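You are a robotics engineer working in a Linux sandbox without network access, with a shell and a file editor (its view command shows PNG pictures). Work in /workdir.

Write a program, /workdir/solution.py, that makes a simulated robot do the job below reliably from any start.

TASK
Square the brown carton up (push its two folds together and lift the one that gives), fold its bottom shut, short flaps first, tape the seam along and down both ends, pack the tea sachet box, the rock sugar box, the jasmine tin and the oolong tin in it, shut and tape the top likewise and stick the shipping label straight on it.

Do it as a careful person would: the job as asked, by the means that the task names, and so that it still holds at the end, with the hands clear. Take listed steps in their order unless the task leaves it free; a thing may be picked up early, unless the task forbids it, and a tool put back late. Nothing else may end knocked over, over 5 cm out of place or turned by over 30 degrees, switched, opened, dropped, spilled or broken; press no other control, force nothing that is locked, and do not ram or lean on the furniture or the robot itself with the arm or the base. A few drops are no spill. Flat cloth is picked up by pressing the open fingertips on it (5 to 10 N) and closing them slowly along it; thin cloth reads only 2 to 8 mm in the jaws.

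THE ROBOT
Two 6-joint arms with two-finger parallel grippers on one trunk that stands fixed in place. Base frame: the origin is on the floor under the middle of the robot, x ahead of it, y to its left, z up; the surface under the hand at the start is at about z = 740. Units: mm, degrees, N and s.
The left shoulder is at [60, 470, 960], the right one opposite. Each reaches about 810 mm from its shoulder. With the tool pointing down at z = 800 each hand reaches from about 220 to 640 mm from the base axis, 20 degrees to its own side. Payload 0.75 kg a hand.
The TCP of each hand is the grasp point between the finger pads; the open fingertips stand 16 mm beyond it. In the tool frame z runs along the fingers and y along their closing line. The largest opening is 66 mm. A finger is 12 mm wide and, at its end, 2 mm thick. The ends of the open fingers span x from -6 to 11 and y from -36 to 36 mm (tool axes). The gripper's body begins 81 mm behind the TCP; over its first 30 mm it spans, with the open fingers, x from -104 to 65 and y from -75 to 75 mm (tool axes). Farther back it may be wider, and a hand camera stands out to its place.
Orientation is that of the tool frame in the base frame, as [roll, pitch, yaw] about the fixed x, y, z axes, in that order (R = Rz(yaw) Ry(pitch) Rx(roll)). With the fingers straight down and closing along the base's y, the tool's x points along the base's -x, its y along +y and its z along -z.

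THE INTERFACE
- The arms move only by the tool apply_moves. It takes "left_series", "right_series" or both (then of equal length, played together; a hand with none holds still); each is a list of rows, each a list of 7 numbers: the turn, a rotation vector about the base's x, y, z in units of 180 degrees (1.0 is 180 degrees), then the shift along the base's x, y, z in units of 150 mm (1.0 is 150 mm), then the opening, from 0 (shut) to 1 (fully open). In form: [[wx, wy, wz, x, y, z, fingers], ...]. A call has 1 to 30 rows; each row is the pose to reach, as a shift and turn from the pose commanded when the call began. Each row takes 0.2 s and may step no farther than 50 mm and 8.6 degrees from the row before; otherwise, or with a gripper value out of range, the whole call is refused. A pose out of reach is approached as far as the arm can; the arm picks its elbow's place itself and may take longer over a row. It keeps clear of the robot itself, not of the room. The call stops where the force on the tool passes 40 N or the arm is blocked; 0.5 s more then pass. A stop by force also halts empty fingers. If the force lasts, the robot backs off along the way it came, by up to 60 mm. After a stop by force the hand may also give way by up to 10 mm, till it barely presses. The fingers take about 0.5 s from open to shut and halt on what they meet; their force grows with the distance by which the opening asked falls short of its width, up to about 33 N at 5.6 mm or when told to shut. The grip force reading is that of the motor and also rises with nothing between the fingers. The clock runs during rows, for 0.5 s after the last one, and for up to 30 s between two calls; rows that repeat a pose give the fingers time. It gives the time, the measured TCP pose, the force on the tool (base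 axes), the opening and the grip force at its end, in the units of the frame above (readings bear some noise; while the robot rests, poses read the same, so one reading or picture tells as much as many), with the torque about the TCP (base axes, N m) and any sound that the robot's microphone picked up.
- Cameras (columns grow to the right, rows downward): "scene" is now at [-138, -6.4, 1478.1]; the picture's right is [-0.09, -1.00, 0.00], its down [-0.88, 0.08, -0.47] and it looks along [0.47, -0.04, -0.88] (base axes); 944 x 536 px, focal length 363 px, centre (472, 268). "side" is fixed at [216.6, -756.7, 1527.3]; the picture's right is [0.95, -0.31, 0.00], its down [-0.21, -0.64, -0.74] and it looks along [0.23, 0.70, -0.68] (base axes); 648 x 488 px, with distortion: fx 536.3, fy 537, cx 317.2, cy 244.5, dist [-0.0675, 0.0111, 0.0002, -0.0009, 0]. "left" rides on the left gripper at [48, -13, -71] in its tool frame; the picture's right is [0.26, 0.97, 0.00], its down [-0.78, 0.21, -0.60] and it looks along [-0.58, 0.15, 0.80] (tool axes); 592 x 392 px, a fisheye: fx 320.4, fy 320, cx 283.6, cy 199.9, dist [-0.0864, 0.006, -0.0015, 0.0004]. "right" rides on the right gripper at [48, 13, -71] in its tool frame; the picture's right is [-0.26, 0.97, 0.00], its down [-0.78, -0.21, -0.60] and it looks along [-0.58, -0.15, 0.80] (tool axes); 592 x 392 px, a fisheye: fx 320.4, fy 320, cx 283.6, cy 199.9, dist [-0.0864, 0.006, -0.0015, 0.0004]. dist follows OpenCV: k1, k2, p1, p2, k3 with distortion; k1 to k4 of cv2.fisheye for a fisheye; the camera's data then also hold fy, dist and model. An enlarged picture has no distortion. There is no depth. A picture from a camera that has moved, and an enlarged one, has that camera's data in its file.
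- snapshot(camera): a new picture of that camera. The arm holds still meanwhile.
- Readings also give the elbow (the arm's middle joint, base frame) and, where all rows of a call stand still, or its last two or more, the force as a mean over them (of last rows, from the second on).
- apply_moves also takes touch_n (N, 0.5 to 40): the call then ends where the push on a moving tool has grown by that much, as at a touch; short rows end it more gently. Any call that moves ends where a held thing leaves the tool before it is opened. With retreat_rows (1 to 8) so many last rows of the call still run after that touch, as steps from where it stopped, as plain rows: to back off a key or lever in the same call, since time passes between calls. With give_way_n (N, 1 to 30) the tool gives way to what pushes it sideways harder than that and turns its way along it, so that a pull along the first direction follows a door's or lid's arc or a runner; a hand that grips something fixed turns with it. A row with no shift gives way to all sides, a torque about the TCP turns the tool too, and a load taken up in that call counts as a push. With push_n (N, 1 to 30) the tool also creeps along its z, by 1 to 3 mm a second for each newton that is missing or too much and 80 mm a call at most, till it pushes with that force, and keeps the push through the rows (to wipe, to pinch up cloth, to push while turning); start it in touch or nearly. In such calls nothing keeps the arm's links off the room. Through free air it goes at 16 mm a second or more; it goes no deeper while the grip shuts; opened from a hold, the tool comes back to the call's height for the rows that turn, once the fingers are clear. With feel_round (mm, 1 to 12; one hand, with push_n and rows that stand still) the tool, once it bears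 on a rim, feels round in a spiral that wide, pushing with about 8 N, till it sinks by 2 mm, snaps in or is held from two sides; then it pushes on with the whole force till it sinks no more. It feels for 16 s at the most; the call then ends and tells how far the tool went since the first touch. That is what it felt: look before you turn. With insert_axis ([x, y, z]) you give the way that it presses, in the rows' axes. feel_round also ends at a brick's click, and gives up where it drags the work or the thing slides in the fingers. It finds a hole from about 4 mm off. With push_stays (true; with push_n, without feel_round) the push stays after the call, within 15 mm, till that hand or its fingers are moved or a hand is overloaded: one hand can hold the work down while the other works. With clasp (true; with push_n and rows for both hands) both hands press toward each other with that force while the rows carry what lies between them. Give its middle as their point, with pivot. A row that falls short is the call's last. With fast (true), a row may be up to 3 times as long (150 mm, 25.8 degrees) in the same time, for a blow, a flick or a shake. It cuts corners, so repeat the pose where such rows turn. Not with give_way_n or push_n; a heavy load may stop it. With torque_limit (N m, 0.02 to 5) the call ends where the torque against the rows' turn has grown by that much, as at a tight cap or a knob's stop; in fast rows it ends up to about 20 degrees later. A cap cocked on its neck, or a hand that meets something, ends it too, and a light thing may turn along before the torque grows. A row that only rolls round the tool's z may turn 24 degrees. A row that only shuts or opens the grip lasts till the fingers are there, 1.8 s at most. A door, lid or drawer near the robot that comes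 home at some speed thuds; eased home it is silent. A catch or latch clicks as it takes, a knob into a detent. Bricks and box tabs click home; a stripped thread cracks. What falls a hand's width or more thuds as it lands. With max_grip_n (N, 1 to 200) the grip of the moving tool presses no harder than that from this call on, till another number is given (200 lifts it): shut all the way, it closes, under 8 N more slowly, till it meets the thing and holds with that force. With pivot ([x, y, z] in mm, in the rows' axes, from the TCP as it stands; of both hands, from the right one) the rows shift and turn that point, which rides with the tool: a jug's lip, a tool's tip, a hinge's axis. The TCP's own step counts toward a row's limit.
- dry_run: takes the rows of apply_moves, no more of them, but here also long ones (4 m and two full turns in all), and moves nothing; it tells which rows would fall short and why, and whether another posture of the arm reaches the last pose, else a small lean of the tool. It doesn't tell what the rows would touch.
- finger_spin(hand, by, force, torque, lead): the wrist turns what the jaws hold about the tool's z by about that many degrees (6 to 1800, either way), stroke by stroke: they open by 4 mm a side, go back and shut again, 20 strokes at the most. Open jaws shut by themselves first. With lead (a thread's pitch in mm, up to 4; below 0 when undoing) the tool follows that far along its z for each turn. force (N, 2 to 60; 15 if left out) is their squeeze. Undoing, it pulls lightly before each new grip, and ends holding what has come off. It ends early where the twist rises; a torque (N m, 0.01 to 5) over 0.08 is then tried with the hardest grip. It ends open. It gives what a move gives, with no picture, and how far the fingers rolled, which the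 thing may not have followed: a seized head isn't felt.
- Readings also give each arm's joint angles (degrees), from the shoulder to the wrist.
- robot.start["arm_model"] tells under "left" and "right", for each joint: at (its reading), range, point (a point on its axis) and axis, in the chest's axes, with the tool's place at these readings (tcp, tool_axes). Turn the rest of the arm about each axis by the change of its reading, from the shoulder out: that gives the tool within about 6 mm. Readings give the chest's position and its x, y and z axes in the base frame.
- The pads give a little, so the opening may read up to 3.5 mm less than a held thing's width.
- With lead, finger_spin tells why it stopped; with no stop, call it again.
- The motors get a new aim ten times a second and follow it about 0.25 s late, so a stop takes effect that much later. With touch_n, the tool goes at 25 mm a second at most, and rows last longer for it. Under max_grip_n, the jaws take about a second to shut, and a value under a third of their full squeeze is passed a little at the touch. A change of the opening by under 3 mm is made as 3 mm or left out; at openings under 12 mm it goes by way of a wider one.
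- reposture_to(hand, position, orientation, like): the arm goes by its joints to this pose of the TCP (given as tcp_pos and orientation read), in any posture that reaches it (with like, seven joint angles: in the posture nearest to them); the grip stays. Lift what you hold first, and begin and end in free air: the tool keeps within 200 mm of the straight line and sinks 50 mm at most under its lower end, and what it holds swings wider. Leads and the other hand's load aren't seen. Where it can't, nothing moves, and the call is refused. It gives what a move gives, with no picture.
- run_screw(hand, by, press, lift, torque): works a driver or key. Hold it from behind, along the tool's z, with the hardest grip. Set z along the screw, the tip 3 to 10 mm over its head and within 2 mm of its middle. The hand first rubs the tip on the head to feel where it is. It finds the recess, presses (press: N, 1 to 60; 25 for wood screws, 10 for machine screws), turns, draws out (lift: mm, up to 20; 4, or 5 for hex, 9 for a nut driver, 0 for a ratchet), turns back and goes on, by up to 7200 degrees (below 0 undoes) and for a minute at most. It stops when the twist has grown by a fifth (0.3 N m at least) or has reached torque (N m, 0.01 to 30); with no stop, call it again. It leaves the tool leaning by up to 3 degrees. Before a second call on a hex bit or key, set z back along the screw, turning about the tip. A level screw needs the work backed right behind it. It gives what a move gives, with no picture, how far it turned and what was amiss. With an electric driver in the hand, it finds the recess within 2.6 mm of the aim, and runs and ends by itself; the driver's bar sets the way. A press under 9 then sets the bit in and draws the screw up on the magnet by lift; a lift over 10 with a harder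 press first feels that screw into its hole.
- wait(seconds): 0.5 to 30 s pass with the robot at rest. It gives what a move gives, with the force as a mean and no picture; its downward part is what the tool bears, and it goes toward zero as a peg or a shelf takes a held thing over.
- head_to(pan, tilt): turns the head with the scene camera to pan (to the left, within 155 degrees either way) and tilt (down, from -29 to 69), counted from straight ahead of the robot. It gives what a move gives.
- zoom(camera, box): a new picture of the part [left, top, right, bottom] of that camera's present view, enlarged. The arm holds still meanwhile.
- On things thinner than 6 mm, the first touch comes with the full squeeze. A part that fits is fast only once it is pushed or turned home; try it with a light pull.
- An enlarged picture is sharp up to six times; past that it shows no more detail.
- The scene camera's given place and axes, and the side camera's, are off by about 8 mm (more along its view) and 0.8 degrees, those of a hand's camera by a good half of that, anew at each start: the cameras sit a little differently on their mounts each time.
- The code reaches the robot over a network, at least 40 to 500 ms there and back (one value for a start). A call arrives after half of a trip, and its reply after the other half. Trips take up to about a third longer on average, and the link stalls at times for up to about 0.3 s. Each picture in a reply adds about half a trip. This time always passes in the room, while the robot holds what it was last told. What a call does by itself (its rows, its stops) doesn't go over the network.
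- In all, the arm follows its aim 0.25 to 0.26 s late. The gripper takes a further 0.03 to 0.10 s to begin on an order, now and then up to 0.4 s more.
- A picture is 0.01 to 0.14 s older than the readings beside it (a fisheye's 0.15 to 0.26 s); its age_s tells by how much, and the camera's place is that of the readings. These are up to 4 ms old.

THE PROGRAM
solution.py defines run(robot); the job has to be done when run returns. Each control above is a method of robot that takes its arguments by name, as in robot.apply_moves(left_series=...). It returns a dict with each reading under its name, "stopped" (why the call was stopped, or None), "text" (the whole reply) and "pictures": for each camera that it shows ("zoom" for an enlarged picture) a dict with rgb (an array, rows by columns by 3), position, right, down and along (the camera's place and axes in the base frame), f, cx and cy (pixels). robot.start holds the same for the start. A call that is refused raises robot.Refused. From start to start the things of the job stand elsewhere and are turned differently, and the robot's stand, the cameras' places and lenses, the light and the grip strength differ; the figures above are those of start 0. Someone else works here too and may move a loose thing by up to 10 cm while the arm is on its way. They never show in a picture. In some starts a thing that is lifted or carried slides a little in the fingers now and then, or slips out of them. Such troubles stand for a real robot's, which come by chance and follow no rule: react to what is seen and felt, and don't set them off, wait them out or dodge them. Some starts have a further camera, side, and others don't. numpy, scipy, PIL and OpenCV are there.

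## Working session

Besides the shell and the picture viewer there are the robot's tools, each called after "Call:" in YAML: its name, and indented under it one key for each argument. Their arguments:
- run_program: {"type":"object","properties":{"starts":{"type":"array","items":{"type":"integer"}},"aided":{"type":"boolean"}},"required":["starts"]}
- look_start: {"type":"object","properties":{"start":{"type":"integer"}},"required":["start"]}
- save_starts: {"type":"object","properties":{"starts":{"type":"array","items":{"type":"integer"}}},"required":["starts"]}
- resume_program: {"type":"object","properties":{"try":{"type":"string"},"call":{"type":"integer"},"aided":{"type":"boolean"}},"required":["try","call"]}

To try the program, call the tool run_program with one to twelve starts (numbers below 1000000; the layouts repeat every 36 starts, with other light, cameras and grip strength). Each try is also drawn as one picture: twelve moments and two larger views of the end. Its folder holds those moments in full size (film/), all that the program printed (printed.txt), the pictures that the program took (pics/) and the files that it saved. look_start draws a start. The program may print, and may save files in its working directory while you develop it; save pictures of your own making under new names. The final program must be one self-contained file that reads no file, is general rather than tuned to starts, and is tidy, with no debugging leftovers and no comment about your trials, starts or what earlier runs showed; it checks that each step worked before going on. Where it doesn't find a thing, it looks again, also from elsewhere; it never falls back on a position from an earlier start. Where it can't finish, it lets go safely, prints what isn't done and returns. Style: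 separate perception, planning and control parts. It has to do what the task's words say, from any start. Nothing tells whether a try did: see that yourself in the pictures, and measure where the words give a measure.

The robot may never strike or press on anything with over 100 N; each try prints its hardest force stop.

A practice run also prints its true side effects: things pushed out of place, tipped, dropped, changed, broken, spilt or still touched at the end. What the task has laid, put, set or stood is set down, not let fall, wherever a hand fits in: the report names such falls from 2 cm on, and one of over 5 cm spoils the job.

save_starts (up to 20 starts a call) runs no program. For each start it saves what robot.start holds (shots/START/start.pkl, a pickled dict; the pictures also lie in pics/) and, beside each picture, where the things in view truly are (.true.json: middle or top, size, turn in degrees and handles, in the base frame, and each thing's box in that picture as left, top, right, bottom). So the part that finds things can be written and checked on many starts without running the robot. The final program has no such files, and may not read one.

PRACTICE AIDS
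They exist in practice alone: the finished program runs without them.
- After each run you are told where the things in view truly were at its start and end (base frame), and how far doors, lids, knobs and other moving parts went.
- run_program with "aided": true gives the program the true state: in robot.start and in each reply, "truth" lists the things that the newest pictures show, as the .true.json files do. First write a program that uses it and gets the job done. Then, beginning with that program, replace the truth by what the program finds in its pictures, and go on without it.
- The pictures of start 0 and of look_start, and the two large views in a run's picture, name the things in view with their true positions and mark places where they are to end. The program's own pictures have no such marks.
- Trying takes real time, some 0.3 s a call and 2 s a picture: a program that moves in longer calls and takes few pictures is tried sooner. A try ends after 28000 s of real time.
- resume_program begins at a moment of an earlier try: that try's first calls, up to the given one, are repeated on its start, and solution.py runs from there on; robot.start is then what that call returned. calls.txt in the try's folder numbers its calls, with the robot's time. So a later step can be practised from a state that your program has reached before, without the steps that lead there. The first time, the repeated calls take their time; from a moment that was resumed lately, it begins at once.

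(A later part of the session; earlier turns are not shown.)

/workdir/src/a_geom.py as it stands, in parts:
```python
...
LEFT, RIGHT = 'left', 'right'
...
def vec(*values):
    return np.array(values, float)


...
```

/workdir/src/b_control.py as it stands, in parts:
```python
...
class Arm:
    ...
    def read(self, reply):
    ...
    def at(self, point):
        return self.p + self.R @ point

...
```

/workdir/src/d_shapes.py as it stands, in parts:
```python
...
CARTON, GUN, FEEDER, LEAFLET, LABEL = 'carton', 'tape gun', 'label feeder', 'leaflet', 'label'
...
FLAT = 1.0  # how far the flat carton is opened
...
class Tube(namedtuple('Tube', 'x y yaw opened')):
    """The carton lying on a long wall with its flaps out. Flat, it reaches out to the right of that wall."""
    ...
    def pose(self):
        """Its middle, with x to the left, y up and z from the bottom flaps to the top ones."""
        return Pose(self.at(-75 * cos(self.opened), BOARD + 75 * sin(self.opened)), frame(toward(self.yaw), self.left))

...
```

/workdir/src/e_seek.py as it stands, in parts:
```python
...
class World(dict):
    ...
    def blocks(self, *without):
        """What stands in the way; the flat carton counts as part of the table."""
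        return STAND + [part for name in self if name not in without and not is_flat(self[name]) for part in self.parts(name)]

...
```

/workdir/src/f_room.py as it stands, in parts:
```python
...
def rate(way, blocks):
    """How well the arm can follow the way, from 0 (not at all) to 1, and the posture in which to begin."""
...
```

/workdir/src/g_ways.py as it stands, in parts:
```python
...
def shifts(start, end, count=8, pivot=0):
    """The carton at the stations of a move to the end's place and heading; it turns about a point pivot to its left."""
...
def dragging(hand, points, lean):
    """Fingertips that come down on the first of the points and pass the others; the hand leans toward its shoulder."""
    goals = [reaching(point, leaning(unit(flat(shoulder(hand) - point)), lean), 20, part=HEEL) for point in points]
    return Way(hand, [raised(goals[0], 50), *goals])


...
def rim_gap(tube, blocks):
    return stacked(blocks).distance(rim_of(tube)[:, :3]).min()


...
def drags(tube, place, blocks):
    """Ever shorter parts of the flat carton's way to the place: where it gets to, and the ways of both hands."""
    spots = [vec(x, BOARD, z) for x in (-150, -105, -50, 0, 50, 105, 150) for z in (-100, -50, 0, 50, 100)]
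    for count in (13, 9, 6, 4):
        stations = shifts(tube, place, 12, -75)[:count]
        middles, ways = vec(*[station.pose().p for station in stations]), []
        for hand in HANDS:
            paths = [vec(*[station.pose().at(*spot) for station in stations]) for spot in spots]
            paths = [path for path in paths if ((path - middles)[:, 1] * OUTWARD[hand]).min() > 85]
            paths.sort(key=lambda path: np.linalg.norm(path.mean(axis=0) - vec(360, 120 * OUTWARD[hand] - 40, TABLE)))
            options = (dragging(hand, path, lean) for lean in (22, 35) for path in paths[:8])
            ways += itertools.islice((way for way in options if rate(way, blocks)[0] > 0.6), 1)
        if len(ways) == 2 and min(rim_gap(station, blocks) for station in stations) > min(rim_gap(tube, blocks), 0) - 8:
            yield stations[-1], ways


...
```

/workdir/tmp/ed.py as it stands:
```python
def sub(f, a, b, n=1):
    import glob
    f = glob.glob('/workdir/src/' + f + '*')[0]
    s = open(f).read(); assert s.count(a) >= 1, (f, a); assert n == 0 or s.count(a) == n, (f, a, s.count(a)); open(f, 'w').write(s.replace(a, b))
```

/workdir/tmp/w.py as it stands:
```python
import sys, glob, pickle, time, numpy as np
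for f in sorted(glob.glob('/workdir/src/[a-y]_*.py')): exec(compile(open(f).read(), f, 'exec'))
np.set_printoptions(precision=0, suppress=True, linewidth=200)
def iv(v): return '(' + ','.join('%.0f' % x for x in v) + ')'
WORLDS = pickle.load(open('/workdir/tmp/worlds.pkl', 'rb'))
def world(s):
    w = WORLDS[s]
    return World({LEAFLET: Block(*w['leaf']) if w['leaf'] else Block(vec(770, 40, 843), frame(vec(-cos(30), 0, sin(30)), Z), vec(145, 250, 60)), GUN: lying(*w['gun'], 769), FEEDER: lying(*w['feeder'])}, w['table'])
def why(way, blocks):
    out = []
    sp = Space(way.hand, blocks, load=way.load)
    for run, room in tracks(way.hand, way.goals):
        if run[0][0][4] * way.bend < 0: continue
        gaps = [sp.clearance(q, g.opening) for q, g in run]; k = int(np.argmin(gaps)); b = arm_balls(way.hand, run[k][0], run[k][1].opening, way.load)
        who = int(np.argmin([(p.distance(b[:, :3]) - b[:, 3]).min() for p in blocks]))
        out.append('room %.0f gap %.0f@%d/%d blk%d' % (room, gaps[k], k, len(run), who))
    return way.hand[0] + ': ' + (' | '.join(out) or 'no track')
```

```bash
cd /workdir && cat > tmp/t1.py <<'E'
exec(open('tmp/w.py').read())
s=30; w = world(s); tube = w[CARTON] = Tube(*WORLDS[s]['tube'], FLAT); blocks = w.blocks(); place = Tube(360,0,0,FLAT)
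st = shifts(tube, place, 12, -75); print([iv(t) for t in st[::4]], iv([rim_gap(t, blocks) for t in st]))
for hand, spot in ((LEFT, (150,3,0)), (LEFT, (105,3,50)), (RIGHT, (-105,3,0)), (RIGHT, (-105,3,50))):
    path = vec(*[t.pose().at(*spot) for t in st]); print(iv(path[0]), iv(path[-1]), why(dragging(hand, path, 22), blocks), rate(dragging(hand, path, 22), blocks)[0])
E
OMP_NUM_THREADS=1 python3 tmp/t1.py
```

```text
['(332,-75,-21,1)', '(342,-49,-14,1)', '(351,-24,-7,1)', '(360,0,0,1)'] (20,20,20,20,20,20,23,29,36,38,28,17,9)
(359,-5,748) (360,75,748) l: room 10 gap 105@3/16 blk0 1
(389,-65,748) (410,30,748) l: room 12 gap 117@14/16 blk3 1
(267,-243,748) (360,-180,748) r: room 0 gap 18@3/16 blk0 0.008319112933354786
(314,-261,748) (410,-180,748) r: room 0 gap 62@3/16 blk0 0.03310141467652982
```

```bash
cd /workdir && cat > tmp/e1.py <<'E'
exec(open('tmp/ed.py').read())
sub('g', ".min() > 85]", ".min() > 95]")
sub('g', "for lean in (22, 35) for path in paths[:8]", "for lean in (22, 35, 8) for path in paths[:8]")
E
python3 tmp/e1.py; export OMP_NUM_THREADS=1; (python3 mock.py 30 -v > tmp/a.txt 2>&1 & python3 mock.py 6,0,29,20 -l2; wait; cat tmp/a.txt)
```

```text
6 ok calls 95 rows 1065 cpu 16 
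0 ok calls 110 rows 1175 cpu 19 
29 ok calls 95 rows 1027 cpu 16 
20 ok calls 92 rows 978 cpu 13 
   survey rows 77 cpu 0.5
      put left tea sachet box (470,405,763)
      put left jasmine tin (335,450,763)
      put left oolong tin (470,285,763)
   clear_table rows 488 cpu 8.3
      carton (360,0,0,1)
      carton (360,0,0,85)
   square_up rows 1003 cpu 7.3
      carton (275,0,90,0,0,0,0,0,917)
   stand_up rows 1305 cpu 2.6
      carton (325,-20,142,0,0,0,0,0,917)
      carton (325,-20,142,88,88,0,0,0,917)
      carton (325,-20,142,88,88,53,53,0,917)
   shut_bottom rows 1961 cpu 5.1
   tape rows 2843 cpu 6.3
      carton (340,-20,90,90,90,90,90,0,917)
      carton (340,-20,90,0,0,0,0,0,844)
   turn_over rows 3402 cpu 3.5
      carton (335,10,132,0,0,0,0,0,844)
      carton (335,10,132,0,0,-48,-48,0,844)
   splay rows 3834 cpu 2.1
      put left tea sachet box (352,-9,771)
      put left rock sugar box (318,29,768)
      put left jasmine tin (315,-14,771)
      put left oolong tin (355,34,771)
   pack rows 4788 cpu 4.1
      carton (345,-20,142,0,0,-48,-48,0,844)
      carton (345,-20,142,58,58,-48,-48,0,844)
      carton (345,-20,142,88,88,47,47,0,844)
   shut_top rows 5599 cpu 4.5
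      carton (310,-40,125,88,88,47,47,0,844)
   tape rows 6775 cpu 13.6
      carton (345,-20,135,90,90,90,90,0,844)
   label rows 7615 cpu 5.4
   park rows 7615 cpu 0.0
30 ok calls 638 rows 7615 cpu 63 shut_bottom/arms:-0 splay/arms:-8 shut_top/arms:-1
```

```bash
cd /workdir && ls && wc -l src/*.py && cat go.sh bld.sh lg.sh mk2.sh
```

```text
__pycache__
bld.sh
dev.py
exp
go.sh
last.sh
lg.sh
mk.sh
mk2.sh
mock.py
mont.py
pics
runs
shots
solution.py
src
src_old
start0
tmp
   201 src/a_geom.py
   274 src/b_control.py
   155 src/c_camera.py
   132 src/d_shapes.py
   154 src/e_fit.py
   262 src/e_seek.py
   154 src/f_room.py
   520 src/g_ways.py
   158 src/h_crew.py
   621 src/i_job.py
   149 src/z_dev.py
  2780 total
#!/bin/bash
# usage: go.sh "args of play"  -> dev solution.py
echo "def run(robot): play(robot, $1)" > tmp/run.py; ./bld.sh tmp/run.py
#!/bin/bash
# usage: bld.sh [exp/file.py] -> solution.py from src/[a-y]_*.py (+ dev harness + experiment)
if [ -n "$1" ]; then cat src/[a-y]_*.py src/z_dev.py "$@" > solution.py; else cat src/[a-y]_*.py > solution.py; fi; python3 -m py_compile solution.py
#!/bin/bash
# usage: lg.sh [run-prefix] [grep -v pattern]
d=$(ls -d runs/${1:-$(ls runs | tail -1 | cut -c1-3)}*); for r in $d; do echo "#### $r"; cut -c1-${W:-190} $r/log.txt; done
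#!/bin/bash
# both cores: mk2.sh [-lN]
export OMP_NUM_THREADS=1
python3 mock.py even "$@" > tmp/mock0.txt 2>&1 & python3 mock.py odd "$@" > tmp/mock1.txt 2>&1; wait; sort -n tmp/mock0.txt tmp/mock1.txt > tmp/mock.txt
```

```bash
cd /workdir && cat src/z_dev.py
```

```text
# ---------------------------------------------------------------- dev harness
import sys, pickle, glob, json, os, time, traceback
np.set_printoptions(precision=1, suppress=True, linewidth=200)
def iv(v): return '(' + ','.join('%.0f' % x for x in v) + ')'
class Spy:
    """wraps the robot: counts calls, keeps the truth"""
    def __init__(s, robot, n=0):
        s.r = robot; s.start = robot.start; s.Refused = robot.Refused; s.n = n; s.last = robot.start; s.truth = {}; s.fresh = set(); s.tf = (0, np.zeros(3)); s.note(robot.start)
    def note(s, r):
        if 'truth' in r:
            s.fresh = {t['name'] for t in r['truth']}; s.truth.update({t['name']: t for t in r['truth']})
    def __getattr__(s, name):
        def f(**kw):
            try: r = getattr(s.r, name)(**kw)
            except s.Refused as e: print('   !! [%d] REFUSED %s %s' % (s.n, name, str(e)[:200])); raise
            s.n += 1; s.last = r; s.note(r)
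            for l in r.get('text', '').split('\n'):
                if l.strip() and not 'joints allow' in l and not l.startswith(('heard: rip' * ('roll' not in VERB) or 'time_s', 'time_s', 'left_', 'right_', 'chest', 'head pan', 'stopped in', 'truth', 'stops so far')) and name in ('apply_moves', 'wait'): print('   !! [%d]' % s.n, l[:200]) if l != 'heard: rip' else print('~', end='')
            if r.get('stopped'): print('   !! [%d] STOP' % s.n, str(r['stopped'])[:110])
            return r
        return f
SPY = JOB = None
def angs():
    return ' '.join(sorted(''.join(w[0] for w in n.split()[2:]).upper() + ':%.0f' % t['now'] for n, t in SPY.truth.items() if 'now' in t and n in SPY.fresh and 'carton' in n))
def tf(p): return rot(Z, SPY.tf[0]) @ vec(*p) + SPY.tf[1]
TRUE = {GUN: 'red tape gun', FEEDER: 'shipping label', CARTON: 'brown carton'}
def versus(name, thing):
    t = SPY.truth.get(TRUE.get(name, name))
    if not t or TRUE.get(name, name) not in SPY.fresh: return angs() if name == CARTON else ''
    c, yaw = tf(t['centre']), t['yaw'] + SPY.tf[0]
    if isinstance(thing, Box):
        l = np.linalg.solve(np.column_stack([thing.along, thing.across, Z]), c - thing.at()); return 'err%s y%.1f %s' % (iv((l[0], l[1] - 76.75 * np.sign(l[1]))), wrap(yaw - thing.yaw, 180), angs())
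    if isinstance(thing, Tube): return 'err%s y%.1f %s' % (iv(c[:2] - thing[:2]), wrap(yaw + 90 - thing.yaw), angs()[:14] if not is_flat(thing) else '')
    return 'err%s y%.0f t%d' % (iv((c - thing.p)[:2 if name == FEEDER else 3]), 0 if 'tin' in name else wrap(yaw - heading(thing.R[:, 0]), 90), t['tilt'])
def short(thing): return iv(thing) if isinstance(thing, (Box, Tube)) else iv(thing.p) + ('TIP' if abs(thing.R[2, 2]) < .9 else '')
LASTFIT = [None]
_sound = sound
def sound(found, length):
    LASTFIT[0] = found; return _sound(found, length)
def fitq(): f = LASTFIT[0]; return '%.2f/%d' % (f.share, f.length) if f else '-'
VERB = set()
def wrapm(cls, name, after):
    old = getattr(cls, name)
    def new(self, *a, **k):
        r = old(self, *a, **k); after(self, r, *a, **k); return r
    new.__name__ = name; setattr(cls, name, new)
def _note(self, r, name, pictures, *a):
    v = versus(name, self.world[name]) if r else ''
    big = r and name != CARTON and v and max(abs(float(x)) for x in v[4:v.index(')')].split(',')) > 4
    if not r or big or name == CARTON or 'see' in VERB: print('  [%d] see %s %s %s n%d %s' % (SPY.n, name[:9], short(self.world[name]) if r else 'NONE', fitq(), len(pictures), v))
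wrapm(Crew, 'note', _note)
def rep(m, tag='', hands=HANDS):
    if tag in ('roll', 'swing_gun'):
        k = m[RIGHT]; b = JOB.world[CARTON]; A = np.array([b.along, b.across, Z])
        return print('  [%d] %s at%s miss%s ff%.0f F%s w%.1f %s' % (SPY.n, tag[:4], iv(b._replace(skew=0).local(k.at(k.goal.point))), iv(A @ k.miss(k.goal.point)), np.linalg.norm(k.goal.force), iv(A @ k.force), k.opening, roller_truth()))
    print('  [%d] %s' % (SPY.n, tag) + ''.join(' | %s p%s miss%s r%.0f F%s w%.1f' % (h[0], iv(k.at(TIP)), iv(k.miss(k.goal.point)), np.linalg.norm(turn_of(k.goal.R @ k.R.T)), iv(k.force), k.opening) for h in hands for k in [m[h]]))
def _move(self, r, ways, *a, **k):
    f = sys._getframe(2); names = []
    while f: names.append(f.f_code.co_name); f = f.f_back
    mine = [n for n in names if hasattr(Job, n)]
    if mine and mine[0] in VERB: rep(self, mine[0], list(ways))
wrapm(Motion, 'move', _move)
def true_gun():
    k = JOB.motion[RIGHT]; t = SPY.truth.get('red tape gun')
    if not t or 'red tape gun' not in SPY.fresh or RIGHT not in JOB.held: return None
    c = tf(t['centre']); d = unit(tf(t['handles'][0]) - c); R0 = k.R @ JOB.held[RIGHT][1].R
    def res(v):
        R = turned_by(v) @ R0; x = R[:, 0]
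        return np.r_[(R @ unit(vec(-93.5, -17.8, 0)) - d) * 57 / 0.5, (np.degrees(np.arccos(R[2, 2])) - t['tilt']) / 0.35, wrap(heading(x) - t['yaw'] - SPY.tf[0]) * np.hypot(x[0], x[1]) / 0.35, v / 8]
    return Pose(c, turned_by(optimize.least_squares(res, np.zeros(3)).x) @ R0)
def true_box():
    b = JOB.world[CARTON]; t = SPY.truth['brown carton']; w = [v['now'] for n, v in SPY.truth.items() if n.endswith(('left wall', 'right wall')) and n in SPY.fresh]
    yaw = b.yaw + wrap(t['yaw'] + SPY.tf[0] - b.yaw, 180); b = b._replace(yaw=yaw, skew=w[0] - 90 if w else b.skew); c = tf(t['centre'])
    c = c - b.across * 76.75 * np.sign((c - b.at()) @ b.across); return b._replace(x=c[0], y=c[1])
def roller_truth():
    g = true_gun()
    if g is None: return ''
    b = true_box(); l = np.linalg.solve(np.column_stack([b.along, b.across, Z]), g.at(*GUN_ROLLER) - b.at()); a = -g.R[:, 2]
    return 'TRUE %s g%.0f ax %.0f,%.0f' % (iv(l), atan2(-g.R[2, 0], -g.R[:, 0] @ b.along) % 360, wrap(heading(a) - heading(b.across)), np.degrees(np.arcsin(a[2])))
def _gauge(self, held):
    k = self.motion[RIGHT]; g = true_gun(); o = ''
    if g: o = 'true roller err%s turn%s' % (iv(k.R.T @ (g.at(*GUN_ROLLER) - k.at(held.at(*GUN_ROLLER)))), iv(k.R.T @ turn_of(g.R @ (k.R @ held.R).T)))
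    print('  [%d] gauge p%s turn%s %s %s' % (SPY.n, iv(held.p - GUN_HELD.p), iv(turn_of(held.R @ GUN_HELD.R.T)), fitq(), o))
wrapm(Job, 'gauge_gun', _gauge)
_tape_shown = tape_shown
def tape_shown(picture, box, end):
    r = _tape_shown(picture, box, end); a = np.arange(-62, 63, 2)
    st = [(end * 113.5, up) for up in range(-90, 0, 2)] if end else [(x, 0) for x in range(-110, 111, 2)]
    v, = picture.sample(vec(*[[box.at(s, y, u) for y in a] for s, u in st]), 'tape'); t = v > np.median(v[:, np.abs(a) > 36], axis=1, keepdims=True) + 0.07; ok = t.sum(1) > 14
    print('  [%d] tape end %d: %s length %d, across %s' % (SPY.n, end, r, 2 * ok.sum(), iv([a[row].mean() for row in t[ok][::max(ok.sum() // 3, 1)]]))); savepic('tape%d_%d' % (SPY.n, end), picture.view); return r
_find_label = find_label
def find_label(pictures, guess, loose):
    r = _find_label(pictures, guess, loose); t = SPY.truth.get('shipping label'); b = JOB.world[CARTON]; savepic('label%d' % SPY.n, pictures[-1].view)
    print('  [%d] label %s %s | true %s' % (SPY.n, r and '%s y%.1f t%.0f' % (iv(b.local(r.p)), wrap(heading(r.R[:, 1]) - 90 - b.yaw), np.degrees(np.arccos(r.R[2, 2]))), fitq(), t and '%s y%.1f t%d' % (iv(b.local(tf(t['centre']))), wrap(t['yaw'] + SPY.tf[0] - b.yaw, 90), t['tilt']))); return r
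def _survey(self, r):
    P = [(vec(*(t[:2] if n == CARTON else t.p[:2])), vec(*SPY.truth[TRUE.get(n, n)]['centre'][:2])) for n, t in self.world.items() if TRUE.get(n, n) in SPY.truth and n != LEAFLET]
    if len(P) > 3:
        A, B = map(np.array, zip(*P)); a, b = A - A.mean(0), B - B.mean(0); th = atan2(np.sum(b[:, 0] * a[:, 1] - b[:, 1] * a[:, 0]), np.sum(a * b))
        SPY.tf = th, flat(A.mean(0) - rot(Z, th)[:2, :2] @ B.mean(0))
    c = self.sight.calibration; c.shots, c.marks, c.pairs = [], [], []
wrapm(Crew, 'survey', _survey)
_withdraw = Job.withdraw
def withdraw(self):
    e = sys.exc_info()[1]
    if e: print('  [%d] TROUBLE %s @ %s' % (SPY.n, str(e)[:100], ' '.join('%s:%d' % (f.name, f.lineno) for f in traceback.extract_tb(e.__traceback__) if hasattr(Job, f.name)))); rep(self.motion)
    _withdraw(self)
Job.withdraw = withdraw
def savepic(name, v): cv2.imwrite(name + '.png', v.rgb[..., ::-1])
class _Pk(pickle.Pickler):
    def persistent_id(s, o):
        if isinstance(o, Spy): return ('spy',)
        if isinstance(o, type) and globals().get(o.__name__) is o and o.__module__ == __name__: return ('cls', o.__name__)
    def reducer_override(s, o):
        c = type(o)
        if globals().get(c.__name__) is c and c.__module__ == __name__ and not isinstance(o, Spy):
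            if isinstance(o, tuple): return c, tuple(o)
            if isinstance(o, dict): return c, (dict(o), o.table)
            return object.__new__, (c,), o.__dict__
        return NotImplemented
class _Up(pickle.Unpickler):
    def persistent_load(s, i): return SPY if i[0] == 'spy' else globals()[i[1]]
def keep(index):
    _Pk(open('ck%d.pkl' % SPY.n, 'wb')).dump((JOB, index, SPY.truth, SPY.tf))
def begin(robot, src=None):
    global SPY, JOB
    sys.stdout = open('log.txt', 'w', buffering=1); SPY = Spy(robot, src[1] if src else 0); index = 0
    if src:
        fs = glob.glob('/workdir/runs/%03d_%s/ck%d.pkl' % (src[0], src[2] if len(src) > 2 else '*', src[1]))
        JOB, index, truth, SPY.tf = _Up(open(fs[0], 'rb')).load(); truth.update(SPY.truth); SPY.truth = truth
        c = JOB.world.get(CARTON)
        if isinstance(c, Box) and c.skew > 100: JOB.world[CARTON] = c._replace(skew=0, rim=c.skew)
    else: JOB = Job(SPY)
    return index
def play(robot, src=None, last=99, verb='', tries=4):
    VERB.update(verb.split()); first = begin(robot, src)
    for index, (name, step) in list(enumerate(JOB.steps()))[first:last + 1]:
        t0 = time.process_time()
        try: JOB.persist(step, tries)
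        except Trouble as e: print('GAVE UP', name, e); return False
        except Exception: traceback.print_exc(file=sys.stdout); return False
        keep(index + 1); print('== %d %s done, ck %d, t %.0f cpu %.0f' % (index, name, SPY.n, SPY.last.get('time_s', 0), time.process_time() - t0))
    return True
def sidepic(p, r=90, name=None):
    global SIDECAM
    if 'SIDECAM' not in globals(): SIDECAM = SPY.snapshot(camera='side')['pictures']['side']
    c = SIDECAM; d = p - vec(*c['position']); z = d @ vec(*c['along']); u, v = c['cx'] + c['f'] * (d @ vec(*c['right'])) / z, c['cy'] + c['f'] * (d @ vec(*c['down'])) / z; k = c['f'] * r / z
    rgb = SPY.zoom(camera='side', box=[u - k * 1.2, v - k, u + k * 1.2, v + k])['pictures']['zoom']['rgb']; cv2.imwrite((name or 'side%d' % SPY.n) + '.png', np.asarray(rgb)[..., ::-1])
```

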